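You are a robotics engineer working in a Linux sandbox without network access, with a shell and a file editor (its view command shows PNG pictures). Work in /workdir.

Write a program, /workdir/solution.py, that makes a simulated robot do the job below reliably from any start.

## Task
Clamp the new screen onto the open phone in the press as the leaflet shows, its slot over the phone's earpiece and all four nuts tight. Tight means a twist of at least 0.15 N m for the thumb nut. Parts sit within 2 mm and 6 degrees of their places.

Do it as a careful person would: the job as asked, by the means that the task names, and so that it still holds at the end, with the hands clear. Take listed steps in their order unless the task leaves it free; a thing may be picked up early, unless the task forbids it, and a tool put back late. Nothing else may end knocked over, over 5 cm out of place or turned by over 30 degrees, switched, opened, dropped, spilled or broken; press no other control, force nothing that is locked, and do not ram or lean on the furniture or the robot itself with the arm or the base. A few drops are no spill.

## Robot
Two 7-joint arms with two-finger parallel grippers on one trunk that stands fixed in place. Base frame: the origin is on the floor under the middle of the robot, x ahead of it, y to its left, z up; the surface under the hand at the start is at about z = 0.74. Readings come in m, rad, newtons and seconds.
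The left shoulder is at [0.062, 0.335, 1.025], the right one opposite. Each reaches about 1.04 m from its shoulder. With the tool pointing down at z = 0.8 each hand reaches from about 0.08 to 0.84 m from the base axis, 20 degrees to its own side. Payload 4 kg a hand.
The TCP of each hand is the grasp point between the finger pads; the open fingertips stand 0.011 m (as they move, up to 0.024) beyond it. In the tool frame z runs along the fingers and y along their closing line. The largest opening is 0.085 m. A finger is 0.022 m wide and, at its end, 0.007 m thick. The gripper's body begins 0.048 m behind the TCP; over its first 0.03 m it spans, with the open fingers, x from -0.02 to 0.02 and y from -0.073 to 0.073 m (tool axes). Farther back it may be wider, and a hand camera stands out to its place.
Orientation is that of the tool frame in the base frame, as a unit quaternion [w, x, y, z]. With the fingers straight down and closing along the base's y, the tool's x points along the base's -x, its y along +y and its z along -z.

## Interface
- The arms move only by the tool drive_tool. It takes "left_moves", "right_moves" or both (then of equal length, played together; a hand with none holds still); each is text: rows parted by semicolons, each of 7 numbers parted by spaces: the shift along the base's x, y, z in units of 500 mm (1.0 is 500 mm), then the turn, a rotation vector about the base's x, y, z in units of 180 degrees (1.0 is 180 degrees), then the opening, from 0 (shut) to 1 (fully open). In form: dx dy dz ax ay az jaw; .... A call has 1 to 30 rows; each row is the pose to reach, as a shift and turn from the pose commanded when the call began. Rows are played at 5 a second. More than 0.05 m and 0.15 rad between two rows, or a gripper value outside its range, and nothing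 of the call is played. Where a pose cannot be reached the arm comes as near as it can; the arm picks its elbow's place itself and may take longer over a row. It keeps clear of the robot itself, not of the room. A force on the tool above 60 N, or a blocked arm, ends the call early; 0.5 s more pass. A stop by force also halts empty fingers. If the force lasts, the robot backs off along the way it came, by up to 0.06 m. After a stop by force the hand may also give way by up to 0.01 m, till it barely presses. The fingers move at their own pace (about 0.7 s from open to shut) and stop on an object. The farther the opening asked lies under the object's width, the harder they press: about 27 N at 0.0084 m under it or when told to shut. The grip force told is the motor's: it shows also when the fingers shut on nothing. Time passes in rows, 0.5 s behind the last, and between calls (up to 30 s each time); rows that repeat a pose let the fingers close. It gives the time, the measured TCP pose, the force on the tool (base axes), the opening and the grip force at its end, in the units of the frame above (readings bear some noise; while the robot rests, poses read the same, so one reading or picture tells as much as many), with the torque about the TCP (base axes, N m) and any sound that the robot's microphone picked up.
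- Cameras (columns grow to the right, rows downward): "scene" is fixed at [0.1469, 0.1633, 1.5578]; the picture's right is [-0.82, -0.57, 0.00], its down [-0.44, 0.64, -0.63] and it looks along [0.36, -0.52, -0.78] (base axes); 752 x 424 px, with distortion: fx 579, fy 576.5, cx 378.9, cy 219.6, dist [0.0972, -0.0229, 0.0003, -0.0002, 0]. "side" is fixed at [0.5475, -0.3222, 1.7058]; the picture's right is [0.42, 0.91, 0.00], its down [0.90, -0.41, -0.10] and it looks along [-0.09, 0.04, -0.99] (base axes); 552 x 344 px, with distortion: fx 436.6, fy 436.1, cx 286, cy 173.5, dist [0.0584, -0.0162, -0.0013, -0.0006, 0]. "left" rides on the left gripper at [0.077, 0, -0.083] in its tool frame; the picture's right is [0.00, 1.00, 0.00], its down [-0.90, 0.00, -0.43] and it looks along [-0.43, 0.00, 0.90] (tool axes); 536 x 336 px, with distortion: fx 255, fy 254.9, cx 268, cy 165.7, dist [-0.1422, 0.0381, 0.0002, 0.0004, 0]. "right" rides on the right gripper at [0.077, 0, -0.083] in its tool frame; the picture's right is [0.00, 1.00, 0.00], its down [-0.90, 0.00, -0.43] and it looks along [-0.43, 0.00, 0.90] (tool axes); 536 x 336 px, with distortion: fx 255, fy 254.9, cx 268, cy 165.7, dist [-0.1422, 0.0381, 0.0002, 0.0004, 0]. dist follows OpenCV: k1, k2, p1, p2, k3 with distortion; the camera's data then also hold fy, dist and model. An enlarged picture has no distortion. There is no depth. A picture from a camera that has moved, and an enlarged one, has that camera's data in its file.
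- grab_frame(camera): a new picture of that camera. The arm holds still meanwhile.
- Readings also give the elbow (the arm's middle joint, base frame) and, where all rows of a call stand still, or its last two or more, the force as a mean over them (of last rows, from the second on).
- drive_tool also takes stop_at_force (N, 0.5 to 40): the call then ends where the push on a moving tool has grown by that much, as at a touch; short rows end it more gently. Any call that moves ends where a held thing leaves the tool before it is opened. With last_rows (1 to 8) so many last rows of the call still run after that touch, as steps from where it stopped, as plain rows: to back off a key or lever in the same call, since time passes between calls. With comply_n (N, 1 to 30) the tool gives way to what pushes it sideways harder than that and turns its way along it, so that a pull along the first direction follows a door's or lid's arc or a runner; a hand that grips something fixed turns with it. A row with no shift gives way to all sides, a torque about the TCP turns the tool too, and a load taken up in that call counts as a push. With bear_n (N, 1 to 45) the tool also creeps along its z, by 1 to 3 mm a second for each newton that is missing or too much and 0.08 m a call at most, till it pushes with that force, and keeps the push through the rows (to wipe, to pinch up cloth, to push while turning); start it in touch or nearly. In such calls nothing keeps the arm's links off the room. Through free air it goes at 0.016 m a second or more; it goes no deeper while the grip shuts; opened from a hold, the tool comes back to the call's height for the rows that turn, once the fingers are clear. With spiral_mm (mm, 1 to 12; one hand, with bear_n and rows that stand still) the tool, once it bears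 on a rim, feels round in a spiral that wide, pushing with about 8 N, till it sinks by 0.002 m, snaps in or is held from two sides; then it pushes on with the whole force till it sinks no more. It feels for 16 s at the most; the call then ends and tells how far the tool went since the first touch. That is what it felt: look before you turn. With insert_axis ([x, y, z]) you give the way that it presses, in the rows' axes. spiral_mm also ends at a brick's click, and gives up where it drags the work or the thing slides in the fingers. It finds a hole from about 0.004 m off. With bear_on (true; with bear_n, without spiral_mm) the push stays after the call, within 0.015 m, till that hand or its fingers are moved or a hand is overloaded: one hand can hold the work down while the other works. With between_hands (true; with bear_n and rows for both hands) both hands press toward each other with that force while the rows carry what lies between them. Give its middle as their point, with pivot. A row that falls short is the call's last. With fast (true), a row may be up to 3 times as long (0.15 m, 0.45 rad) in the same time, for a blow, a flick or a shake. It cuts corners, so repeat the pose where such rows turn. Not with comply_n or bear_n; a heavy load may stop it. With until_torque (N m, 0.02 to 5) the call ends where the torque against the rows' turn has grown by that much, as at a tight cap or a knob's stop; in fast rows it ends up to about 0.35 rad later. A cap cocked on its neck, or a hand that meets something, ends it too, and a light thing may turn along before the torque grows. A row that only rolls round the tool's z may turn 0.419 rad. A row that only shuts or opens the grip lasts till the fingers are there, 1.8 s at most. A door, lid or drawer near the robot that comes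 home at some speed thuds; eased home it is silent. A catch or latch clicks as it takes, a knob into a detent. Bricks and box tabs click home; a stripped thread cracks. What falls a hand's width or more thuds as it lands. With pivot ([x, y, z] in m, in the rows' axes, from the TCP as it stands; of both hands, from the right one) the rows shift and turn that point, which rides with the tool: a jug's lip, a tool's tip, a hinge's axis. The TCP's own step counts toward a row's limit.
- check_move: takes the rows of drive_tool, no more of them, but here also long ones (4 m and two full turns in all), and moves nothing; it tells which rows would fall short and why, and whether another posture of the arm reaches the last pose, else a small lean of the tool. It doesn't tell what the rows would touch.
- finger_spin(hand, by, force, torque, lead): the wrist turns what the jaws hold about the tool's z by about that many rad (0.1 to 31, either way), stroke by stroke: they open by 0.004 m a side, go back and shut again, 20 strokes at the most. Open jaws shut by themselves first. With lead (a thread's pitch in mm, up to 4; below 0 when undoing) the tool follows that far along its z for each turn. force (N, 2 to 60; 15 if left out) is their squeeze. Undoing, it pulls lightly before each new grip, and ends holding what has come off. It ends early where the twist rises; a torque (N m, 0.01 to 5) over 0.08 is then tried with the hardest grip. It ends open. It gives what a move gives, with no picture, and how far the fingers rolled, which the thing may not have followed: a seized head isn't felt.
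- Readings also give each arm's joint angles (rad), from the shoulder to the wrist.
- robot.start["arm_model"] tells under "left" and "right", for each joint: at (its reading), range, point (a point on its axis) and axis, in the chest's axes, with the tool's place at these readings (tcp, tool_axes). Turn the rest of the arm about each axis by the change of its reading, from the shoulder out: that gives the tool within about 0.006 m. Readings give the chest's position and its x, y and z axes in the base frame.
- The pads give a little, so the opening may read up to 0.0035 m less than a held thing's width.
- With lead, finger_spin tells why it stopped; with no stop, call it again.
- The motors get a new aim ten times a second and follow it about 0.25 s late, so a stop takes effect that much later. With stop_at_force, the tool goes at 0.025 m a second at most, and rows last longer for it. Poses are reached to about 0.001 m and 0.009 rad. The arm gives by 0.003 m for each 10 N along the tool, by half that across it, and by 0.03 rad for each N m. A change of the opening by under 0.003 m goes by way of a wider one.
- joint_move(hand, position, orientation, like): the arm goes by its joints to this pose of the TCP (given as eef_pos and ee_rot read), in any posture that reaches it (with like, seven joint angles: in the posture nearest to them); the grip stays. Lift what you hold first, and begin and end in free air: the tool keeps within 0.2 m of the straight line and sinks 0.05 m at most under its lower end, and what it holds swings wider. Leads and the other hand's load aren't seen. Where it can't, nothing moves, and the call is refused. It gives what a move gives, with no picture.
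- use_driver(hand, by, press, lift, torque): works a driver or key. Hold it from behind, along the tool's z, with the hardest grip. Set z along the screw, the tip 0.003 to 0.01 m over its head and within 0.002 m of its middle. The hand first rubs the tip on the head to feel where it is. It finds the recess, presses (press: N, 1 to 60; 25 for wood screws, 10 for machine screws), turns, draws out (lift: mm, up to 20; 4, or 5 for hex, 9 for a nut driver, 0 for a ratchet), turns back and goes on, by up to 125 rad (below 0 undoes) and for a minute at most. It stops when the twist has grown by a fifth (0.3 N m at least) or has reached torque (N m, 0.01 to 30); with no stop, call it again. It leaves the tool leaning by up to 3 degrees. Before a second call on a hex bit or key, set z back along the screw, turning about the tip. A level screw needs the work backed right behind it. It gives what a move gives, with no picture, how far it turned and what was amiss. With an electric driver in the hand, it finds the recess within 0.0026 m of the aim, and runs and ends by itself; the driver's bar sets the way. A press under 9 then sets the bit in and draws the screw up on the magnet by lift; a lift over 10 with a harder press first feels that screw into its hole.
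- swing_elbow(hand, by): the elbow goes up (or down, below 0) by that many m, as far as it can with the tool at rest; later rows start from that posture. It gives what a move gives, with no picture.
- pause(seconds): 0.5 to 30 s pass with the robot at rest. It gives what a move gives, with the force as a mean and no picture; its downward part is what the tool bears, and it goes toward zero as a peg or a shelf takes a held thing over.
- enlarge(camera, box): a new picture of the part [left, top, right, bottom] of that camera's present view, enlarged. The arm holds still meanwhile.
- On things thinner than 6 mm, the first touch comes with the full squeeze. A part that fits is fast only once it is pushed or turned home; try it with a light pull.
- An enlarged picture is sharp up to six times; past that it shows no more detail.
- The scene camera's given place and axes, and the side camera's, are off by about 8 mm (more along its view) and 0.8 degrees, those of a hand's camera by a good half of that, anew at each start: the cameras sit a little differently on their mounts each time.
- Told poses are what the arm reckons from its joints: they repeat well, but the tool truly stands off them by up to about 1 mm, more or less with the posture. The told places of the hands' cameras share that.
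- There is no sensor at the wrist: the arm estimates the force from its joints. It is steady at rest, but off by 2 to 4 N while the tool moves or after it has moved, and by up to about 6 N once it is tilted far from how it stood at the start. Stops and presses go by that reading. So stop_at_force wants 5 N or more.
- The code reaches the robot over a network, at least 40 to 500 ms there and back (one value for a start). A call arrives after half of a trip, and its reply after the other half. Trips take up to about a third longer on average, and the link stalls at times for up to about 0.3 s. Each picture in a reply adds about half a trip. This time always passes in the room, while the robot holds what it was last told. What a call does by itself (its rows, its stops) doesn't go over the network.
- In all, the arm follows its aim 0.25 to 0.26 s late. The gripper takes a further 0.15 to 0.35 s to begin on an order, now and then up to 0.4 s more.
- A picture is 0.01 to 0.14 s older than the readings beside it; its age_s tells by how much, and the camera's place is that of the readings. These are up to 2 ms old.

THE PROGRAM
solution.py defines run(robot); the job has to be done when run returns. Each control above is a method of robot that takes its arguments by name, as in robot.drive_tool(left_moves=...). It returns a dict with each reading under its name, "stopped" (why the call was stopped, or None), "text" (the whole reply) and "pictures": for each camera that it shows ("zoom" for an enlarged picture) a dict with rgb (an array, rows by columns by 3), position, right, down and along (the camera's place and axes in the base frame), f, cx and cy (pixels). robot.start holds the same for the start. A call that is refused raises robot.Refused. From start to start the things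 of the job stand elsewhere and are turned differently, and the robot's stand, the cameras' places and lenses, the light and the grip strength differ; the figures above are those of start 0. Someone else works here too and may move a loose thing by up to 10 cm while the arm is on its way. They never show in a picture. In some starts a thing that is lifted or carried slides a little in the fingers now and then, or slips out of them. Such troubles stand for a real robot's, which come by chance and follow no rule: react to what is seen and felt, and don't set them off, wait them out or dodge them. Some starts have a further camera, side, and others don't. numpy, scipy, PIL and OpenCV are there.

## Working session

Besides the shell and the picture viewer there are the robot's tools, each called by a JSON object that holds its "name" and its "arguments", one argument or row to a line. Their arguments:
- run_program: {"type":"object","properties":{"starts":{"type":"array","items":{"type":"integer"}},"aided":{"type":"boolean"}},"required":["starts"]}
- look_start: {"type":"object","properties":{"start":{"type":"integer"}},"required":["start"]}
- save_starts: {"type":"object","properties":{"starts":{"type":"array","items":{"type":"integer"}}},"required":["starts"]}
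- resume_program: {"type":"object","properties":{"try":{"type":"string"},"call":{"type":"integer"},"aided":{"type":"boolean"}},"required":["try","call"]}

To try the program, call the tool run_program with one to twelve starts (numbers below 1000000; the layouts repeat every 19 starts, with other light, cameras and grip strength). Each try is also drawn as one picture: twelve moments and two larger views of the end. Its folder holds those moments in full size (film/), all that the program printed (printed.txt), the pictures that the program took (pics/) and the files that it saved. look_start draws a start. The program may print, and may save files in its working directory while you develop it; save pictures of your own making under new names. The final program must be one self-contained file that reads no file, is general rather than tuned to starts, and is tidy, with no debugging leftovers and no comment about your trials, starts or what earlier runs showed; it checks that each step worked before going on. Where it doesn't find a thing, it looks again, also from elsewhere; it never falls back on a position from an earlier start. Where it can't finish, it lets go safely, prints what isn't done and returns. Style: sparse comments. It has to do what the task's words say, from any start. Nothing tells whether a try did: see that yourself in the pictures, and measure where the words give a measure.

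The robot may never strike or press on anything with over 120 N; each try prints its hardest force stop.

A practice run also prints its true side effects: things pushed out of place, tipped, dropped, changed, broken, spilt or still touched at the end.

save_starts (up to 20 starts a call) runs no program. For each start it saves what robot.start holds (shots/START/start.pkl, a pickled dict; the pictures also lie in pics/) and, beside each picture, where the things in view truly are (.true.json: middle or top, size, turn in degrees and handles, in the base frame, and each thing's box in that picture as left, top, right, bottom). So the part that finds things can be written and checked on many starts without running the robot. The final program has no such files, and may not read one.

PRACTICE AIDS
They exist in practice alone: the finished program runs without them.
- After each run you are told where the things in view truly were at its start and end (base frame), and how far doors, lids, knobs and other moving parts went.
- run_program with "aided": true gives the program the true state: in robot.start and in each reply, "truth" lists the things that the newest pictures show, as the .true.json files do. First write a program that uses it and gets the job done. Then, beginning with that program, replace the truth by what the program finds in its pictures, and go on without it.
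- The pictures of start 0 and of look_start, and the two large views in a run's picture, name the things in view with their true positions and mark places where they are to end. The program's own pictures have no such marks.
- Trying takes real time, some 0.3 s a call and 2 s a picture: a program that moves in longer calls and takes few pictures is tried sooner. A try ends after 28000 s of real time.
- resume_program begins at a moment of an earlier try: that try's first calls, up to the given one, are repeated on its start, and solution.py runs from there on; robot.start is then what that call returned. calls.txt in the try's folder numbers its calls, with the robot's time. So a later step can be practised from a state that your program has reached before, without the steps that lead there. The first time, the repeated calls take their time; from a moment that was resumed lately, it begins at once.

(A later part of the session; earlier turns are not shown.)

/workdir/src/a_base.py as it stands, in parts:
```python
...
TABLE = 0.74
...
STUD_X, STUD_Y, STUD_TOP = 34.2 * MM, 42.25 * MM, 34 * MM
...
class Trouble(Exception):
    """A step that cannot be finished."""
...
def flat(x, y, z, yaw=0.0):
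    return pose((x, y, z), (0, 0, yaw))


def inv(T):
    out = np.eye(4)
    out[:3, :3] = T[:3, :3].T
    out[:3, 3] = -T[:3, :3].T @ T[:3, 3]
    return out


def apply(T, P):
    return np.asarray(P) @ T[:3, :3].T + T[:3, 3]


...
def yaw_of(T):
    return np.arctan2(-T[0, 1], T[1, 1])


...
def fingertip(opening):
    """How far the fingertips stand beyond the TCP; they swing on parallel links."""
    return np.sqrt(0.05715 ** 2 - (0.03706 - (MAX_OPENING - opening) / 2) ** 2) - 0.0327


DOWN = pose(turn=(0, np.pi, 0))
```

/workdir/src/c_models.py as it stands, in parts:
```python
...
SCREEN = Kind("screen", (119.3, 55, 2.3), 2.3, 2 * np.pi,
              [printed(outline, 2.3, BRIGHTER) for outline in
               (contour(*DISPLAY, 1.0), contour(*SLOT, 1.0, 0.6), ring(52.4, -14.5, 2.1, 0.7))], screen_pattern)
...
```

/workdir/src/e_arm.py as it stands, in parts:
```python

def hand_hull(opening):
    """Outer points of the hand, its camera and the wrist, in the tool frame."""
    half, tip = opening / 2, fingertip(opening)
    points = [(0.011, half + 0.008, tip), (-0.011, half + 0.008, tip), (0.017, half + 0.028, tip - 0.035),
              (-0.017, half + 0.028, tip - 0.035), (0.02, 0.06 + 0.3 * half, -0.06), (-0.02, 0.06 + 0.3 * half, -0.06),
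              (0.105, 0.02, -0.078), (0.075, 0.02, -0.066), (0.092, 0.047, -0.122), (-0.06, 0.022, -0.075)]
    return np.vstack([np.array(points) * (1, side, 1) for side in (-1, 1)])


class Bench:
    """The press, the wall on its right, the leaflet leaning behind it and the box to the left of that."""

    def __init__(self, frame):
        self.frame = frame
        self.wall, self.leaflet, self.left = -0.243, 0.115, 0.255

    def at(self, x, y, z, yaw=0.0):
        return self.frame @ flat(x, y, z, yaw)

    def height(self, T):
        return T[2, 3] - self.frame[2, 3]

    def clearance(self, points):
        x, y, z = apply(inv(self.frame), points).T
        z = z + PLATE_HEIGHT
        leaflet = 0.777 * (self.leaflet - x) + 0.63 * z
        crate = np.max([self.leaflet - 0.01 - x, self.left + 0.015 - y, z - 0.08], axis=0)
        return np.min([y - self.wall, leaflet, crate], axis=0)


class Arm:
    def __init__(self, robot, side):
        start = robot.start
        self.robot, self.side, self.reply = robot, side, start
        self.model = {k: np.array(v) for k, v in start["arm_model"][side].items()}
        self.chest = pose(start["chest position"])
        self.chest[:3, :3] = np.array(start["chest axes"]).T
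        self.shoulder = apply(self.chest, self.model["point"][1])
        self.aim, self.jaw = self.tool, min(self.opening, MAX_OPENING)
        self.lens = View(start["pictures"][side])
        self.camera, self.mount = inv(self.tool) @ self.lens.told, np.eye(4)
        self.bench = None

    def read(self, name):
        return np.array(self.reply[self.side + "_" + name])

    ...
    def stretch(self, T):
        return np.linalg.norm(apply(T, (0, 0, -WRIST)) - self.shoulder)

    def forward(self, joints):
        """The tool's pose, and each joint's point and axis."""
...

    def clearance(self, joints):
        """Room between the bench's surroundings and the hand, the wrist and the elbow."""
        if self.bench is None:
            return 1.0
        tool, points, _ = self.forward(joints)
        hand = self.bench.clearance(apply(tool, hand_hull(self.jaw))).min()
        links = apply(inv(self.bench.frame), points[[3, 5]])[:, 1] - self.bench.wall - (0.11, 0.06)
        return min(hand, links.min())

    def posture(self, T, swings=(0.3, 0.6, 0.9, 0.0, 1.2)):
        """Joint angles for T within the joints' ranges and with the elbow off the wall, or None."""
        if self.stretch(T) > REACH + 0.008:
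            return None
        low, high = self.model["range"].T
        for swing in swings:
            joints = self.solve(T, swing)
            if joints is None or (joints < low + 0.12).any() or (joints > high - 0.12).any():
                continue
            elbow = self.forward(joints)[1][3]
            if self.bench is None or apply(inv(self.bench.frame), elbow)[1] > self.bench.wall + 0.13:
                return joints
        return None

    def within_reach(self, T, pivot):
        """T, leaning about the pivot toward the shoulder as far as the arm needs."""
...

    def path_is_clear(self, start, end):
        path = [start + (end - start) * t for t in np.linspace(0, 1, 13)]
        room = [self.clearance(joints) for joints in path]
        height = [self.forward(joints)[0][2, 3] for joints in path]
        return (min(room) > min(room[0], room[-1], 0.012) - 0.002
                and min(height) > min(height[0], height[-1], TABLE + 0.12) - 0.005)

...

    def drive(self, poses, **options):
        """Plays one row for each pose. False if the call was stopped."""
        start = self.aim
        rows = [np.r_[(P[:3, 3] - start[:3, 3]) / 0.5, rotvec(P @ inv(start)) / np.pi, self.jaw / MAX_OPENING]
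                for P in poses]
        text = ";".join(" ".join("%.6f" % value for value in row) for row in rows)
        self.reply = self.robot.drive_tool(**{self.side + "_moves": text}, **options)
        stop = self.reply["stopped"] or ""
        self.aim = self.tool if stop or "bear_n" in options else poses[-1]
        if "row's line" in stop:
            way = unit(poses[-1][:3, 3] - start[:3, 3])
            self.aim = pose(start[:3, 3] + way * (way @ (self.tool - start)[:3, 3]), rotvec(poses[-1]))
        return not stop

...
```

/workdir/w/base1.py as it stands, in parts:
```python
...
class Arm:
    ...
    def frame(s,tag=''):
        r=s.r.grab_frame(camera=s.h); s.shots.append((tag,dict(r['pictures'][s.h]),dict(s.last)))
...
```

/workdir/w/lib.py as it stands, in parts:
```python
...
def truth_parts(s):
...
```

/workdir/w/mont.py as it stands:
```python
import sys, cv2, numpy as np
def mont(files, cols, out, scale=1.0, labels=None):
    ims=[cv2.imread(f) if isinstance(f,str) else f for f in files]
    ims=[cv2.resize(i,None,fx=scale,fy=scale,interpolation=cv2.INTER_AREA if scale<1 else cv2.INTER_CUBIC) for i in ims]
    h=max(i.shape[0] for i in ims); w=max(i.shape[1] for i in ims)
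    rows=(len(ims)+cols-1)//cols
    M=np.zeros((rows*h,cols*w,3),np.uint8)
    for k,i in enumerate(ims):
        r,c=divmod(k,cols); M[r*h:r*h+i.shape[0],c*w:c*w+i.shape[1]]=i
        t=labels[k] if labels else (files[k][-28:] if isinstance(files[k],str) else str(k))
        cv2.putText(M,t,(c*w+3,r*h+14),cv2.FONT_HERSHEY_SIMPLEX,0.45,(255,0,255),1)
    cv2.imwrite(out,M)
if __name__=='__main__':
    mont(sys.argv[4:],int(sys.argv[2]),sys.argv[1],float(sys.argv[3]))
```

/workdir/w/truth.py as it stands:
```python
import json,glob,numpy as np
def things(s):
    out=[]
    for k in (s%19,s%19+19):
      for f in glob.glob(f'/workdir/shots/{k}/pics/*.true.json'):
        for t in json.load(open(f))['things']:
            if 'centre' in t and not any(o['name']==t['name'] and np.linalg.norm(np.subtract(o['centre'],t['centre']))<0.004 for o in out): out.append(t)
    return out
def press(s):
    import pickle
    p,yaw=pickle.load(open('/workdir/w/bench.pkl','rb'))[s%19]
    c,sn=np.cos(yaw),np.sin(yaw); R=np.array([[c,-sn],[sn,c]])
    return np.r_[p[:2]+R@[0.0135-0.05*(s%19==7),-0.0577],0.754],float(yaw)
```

View /workdir/w/a.png

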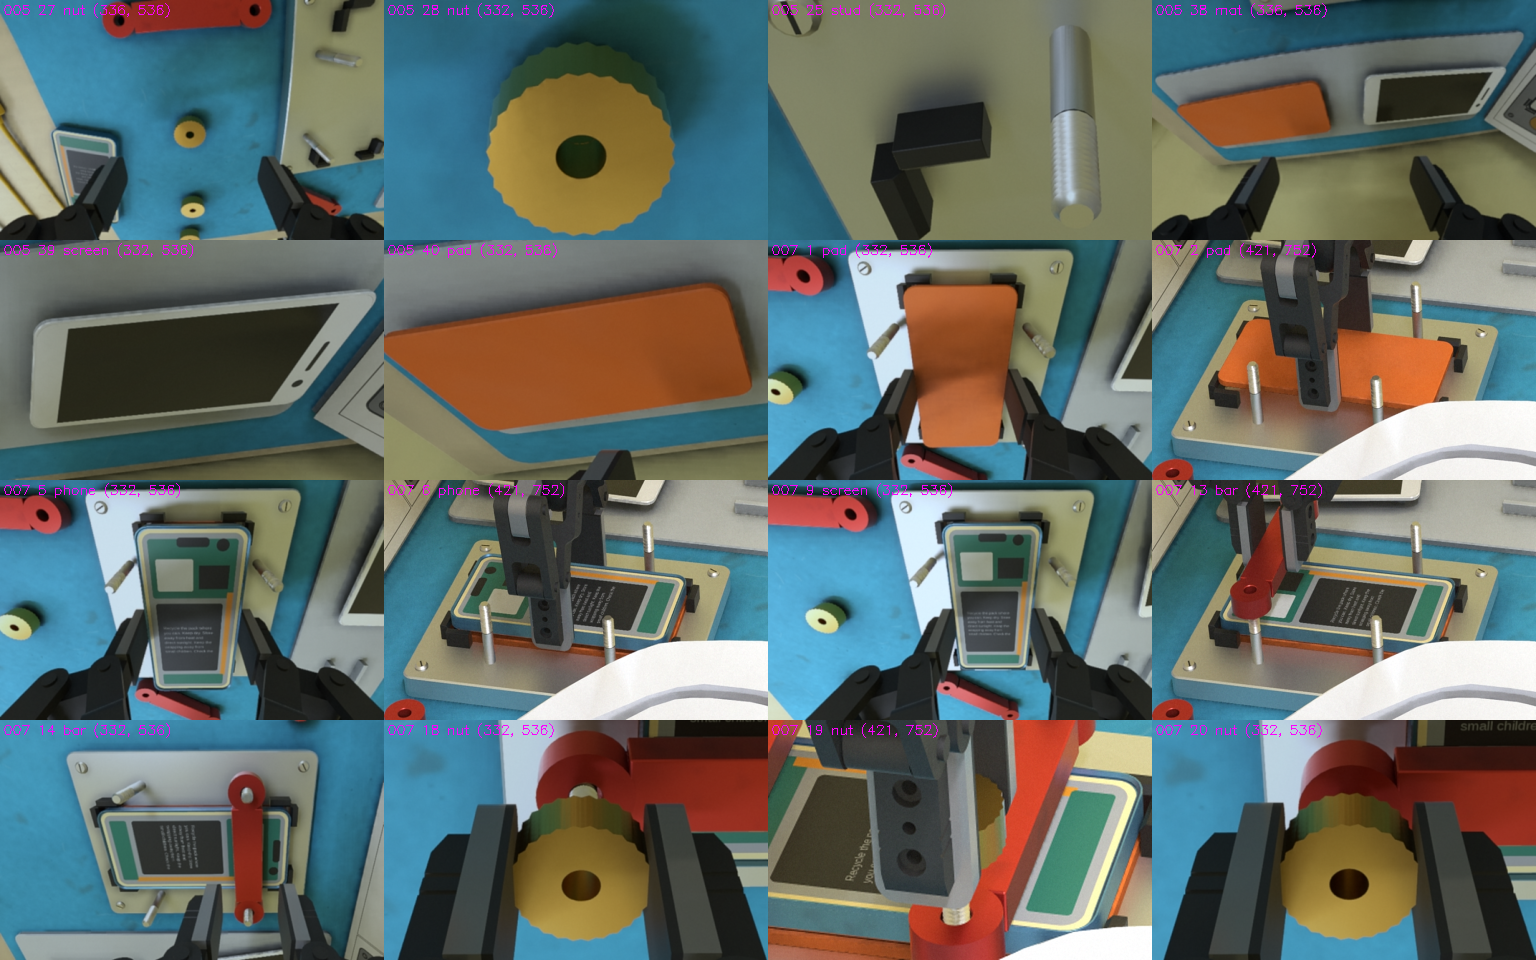

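View /workdir/w/b.png

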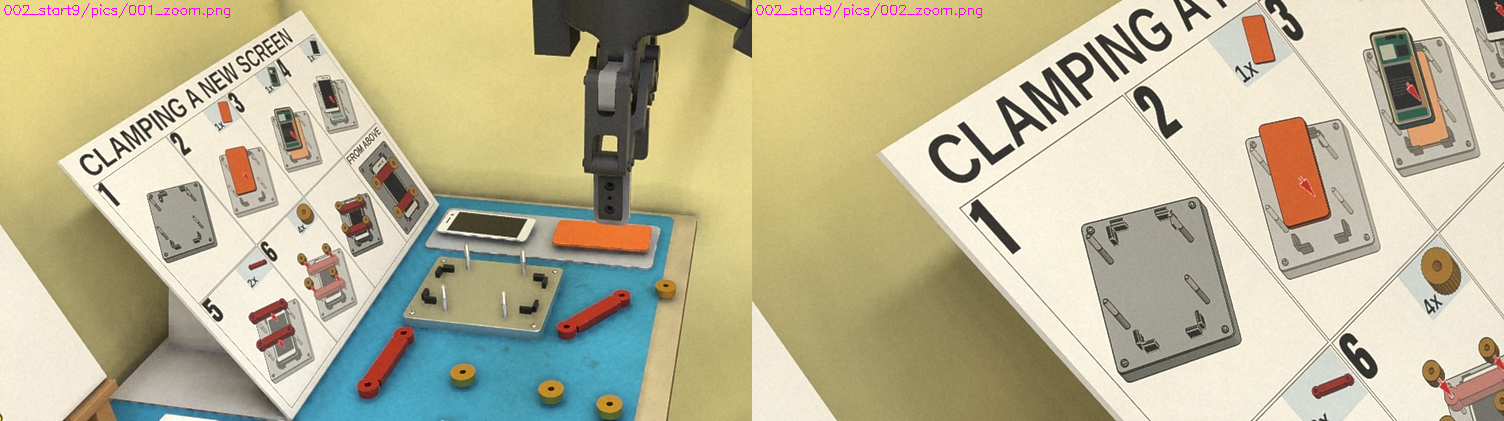

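```bash
cd /workdir; python3 - <<'E'
import re
s=open('src/e_arm.py').read()
a=s.index('def hand_hull'); b=s.index('class Bench')
s=s[:a]+'''def hand_hull(opening):
    """Outer points of the fingers (the first eight), the gripper's body and the camera, in the tool frame."""
    half, tip = opening / 2, fingertip(opening)
    points = [(0.011, half + 0.008, tip), (-0.011, half + 0.008, tip), (0.017, half + 0.028, tip - 0.035),
              (-0.017, half + 0.028, tip - 0.035), (0.02, 0.06 + 0.3 * half, -0.06), (-0.02, 0.06 + 0.3 * half, -0.06),
              (0.105, 0.02, -0.078), (0.075, 0.02, -0.066), (0.092, 0.047, -0.122), (-0.06, 0.022, -0.075)]
    return np.array([(x, side * y, z) for x, y, z in points for side in (-1, 1)])


'''+s[b:]
s=s.replace('''        self.bench = None

''','''        self.bench, self.load = None, np.zeros((0, 3))

''',1)
a=s.index('    def clearance(self, joints)'); b=s.index('    def posture')
s=s[:a]+'''    def margins(self, joints):
        """The room from hand, load, wrist and elbow to the bench's surroundings, and their lowest height."""
        tool, points, _ = self.forward(joints)
        hull = apply(tool, np.vstack([hand_hull(self.jaw), self.load]))
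        if self.bench is None:
            return 1.0, hull[:, 2].min()
        links = apply(inv(self.bench.frame), points[[3, 5]])[:, 1] - self.bench.wall - (0.11, 0.06)
        return min(self.bench.clearance(hull).min(), links.min()), hull[:, 2].min()

'''+s[b:]
a=s.index('    def path_is_clear'); b=s.index('    def drive')
s=s[:a]+'''    def route(self, goal):
        """Postures that lead to the goal, with a detour where the direct way sags or comes near the wall."""
        start = self.read("joint angles")
        middle = (start + goal) / 2
        enough = np.min([self.margins(start), self.margins(goal), (0.015, TABLE + 0.09)], axis=0)
        detours = sorted(itertools.product((0, 0.2, -0.2, 0.45, -0.45, 0.8, -0.8), (0, 0.02, 0.05, 0.12, 0.25)),
                         key=lambda d: abs(d[0]) + 3 * d[1])
        best = np.inf, None
        for turn, lift in detours:
            route = [middle + np.r_[turn, -lift * np.sign(middle[1]), np.zeros(5)], goal][not (turn or lift):]
            path = np.vstack([np.linspace(a, b, 9) for a, b in zip([start] + route, route)])
            lack = (enough - np.min([self.margins(joints) for joints in path], axis=0)).max()
            best = min(best, (lack, route), key=lambda option: option[0])
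            if lack < 0.002:
                break
        if best[0] > 0.015:
            raise Trouble("the arm has no clear way")
        return best[1]

    def travel(self, T):
        """Goes to T by the joints. False if it was stopped."""
        goal = self.posture(T)
        if goal is None:
            raise Trouble("a pose is out of the arm's reach")
        for joints in self.route(goal):
            P = T if joints is goal else self.forward(joints)[0]
            rotation = np.roll(Rotation.from_matrix(P[:3, :3]).as_quat(), 1)
            self.reply = self.robot.joint_move(hand=self.side, position=P[:3, 3].tolist(),
                                               orientation=rotation.tolist(), like=joints.tolist())
            self.aim = self.tool if self.reply["stopped"] else P
            if self.reply["stopped"]:
                return False
        return True

'''+s[b:]
open('src/e_arm.py','w').write(s)
E
python3 - <<'E'
exec(open('/workdir/w/lib.py').read())
class R: pass
for s in range(19):
    r=R(); r.start=pickle.load(open(f'shots/{s}/start.pkl','rb'))
    p,yaw=press(s); bench=Bench(flat(*p,yaw))
    arms=[Arm(r,h) for h in ('left','right')]
    arm, idle = sorted(arms, key=lambda a: np.linalg.norm(a.shoulder - bench.at(0, 0.02, 0)[:3, 3])); arm.bench=bench
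    heading=arm.heading(p); side=np.sign((yaw_of(arm.tool)-heading+np.pi)%(2*np.pi)-np.pi) or 1
    T=flat(p[0],p[1],p[2]+0.17,heading+side*0.7)@DOWN; T=arm.within_reach(T,T[:3,3])
    q0=arm.read('joint angles'); q1=arm.posture(T); t=time.time(); rt=arm.route(q1)
    studs=max(arm.stretch(bench.at(x*STUD_X,y*STUD_Y,0.07)@DOWN) for x in(-1,1) for y in(-1,1))
    tp=truth_parts(s); scr=[np.degrees(yaw_of(inv(bench.frame)@T)) for k,T in tp if k in(SCREEN,)]
    far=max((np.linalg.norm((T[:3,3]-arm.shoulder)[:2]),k.name,np.linalg.norm((T[:3,3]-idle.shoulder)[:2])) for k,T in tp)
    print(s,arm.side,p[:2],len(rt),rt[0][:2]-((q0+q1)/2)[:2] if len(rt)>1 else '',round(time.time()-t,2),'stud %.3f'%studs,'screen yaw',np.round(scr),len(tp),'%.2f %s %.2f'%far)
E
```

```text
0 right [ 0.57 -0.25] 2 [0.2 0. ] 0.03 stud 0.573 screen yaw [2.] 9 0.64 nut 0.68
1 right [ 0.62 -0.35] 1  0.01 stud 0.611 screen yaw [-4.] 9 0.65 bar 0.77
2 right [ 0.47 -0.35] 1  0.01 stud 0.462 screen yaw [-3.] 9 0.52 bar 0.70
3 right [ 0.57 -0.35] 1  0.01 stud 0.557 screen yaw [-5.] 9 0.59 bar 0.74
4 right [ 0.67 -0.25] 2 [0.45 0.  ] 0.08 stud 0.669 screen yaw [-6.] 9 0.73 bar 0.84
5 right [ 0.67 -0.25] 2 [0.45 0.  ] 0.07 stud 0.669 screen yaw [2.] 9 0.76 nut 0.75
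6 right [ 0.67 -0.25] 2 [0.2 0. ] 0.03 stud 0.663 screen yaw [-2.] 9 0.74 nut 0.74
7 right [ 0.62 -0.25] 2 [0.2 0. ] 0.03 stud 0.613 screen yaw [-3.] 9 0.67 bar 0.75
8 left [0.73 0.29] 1  0.01 stud 0.729 screen yaw [-2.] 9 0.80 screen 0.94
9 right [ 0.57 -0.3 ] 2 [0.45 0.  ] 0.08 stud 0.564 screen yaw [-2.] 9 0.60 bar 0.77
10 right [ 0.57 -0.3 ] 1  0.01 stud 0.565 screen yaw [2.] 9 0.60 bar 0.78
11 right [ 0.57 -0.25] 2 [0.2 0. ] 0.03 stud 0.573 screen yaw [-2.] 9 0.64 nut 0.74
12 right [ 0.52 -0.25] 1  0.01 stud 0.525 screen yaw [-10.] 9 0.60 bar 0.68
13 right [ 0.52 -0.35] 1  0.01 stud 0.509 screen yaw [-1.] 9 0.56 nut 0.93
14 right [ 0.47 -0.35] 1  0.01 stud 0.467 screen yaw [-1.] 9 0.53 bar 0.72
15 right [ 0.67 -0.25] 2 [0.2 0. ] 0.03 stud 0.663 screen yaw [-0.] 9 0.71 bar 0.78
16 right [ 0.62 -0.35] 1  0.01 stud 0.607 screen yaw [-9.] 9 0.68 nut 0.76
17 right [ 0.67 -0.25] 2 [0.2 0. ] 0.03 stud 0.662 screen yaw [-0.] 9 0.69 bar 0.82
18 right [ 0.57 -0.25] 2 [0.2 0. ] 0.03 stud 0.573 screen yaw [-4.] 9 0.60 bar 0.74
```

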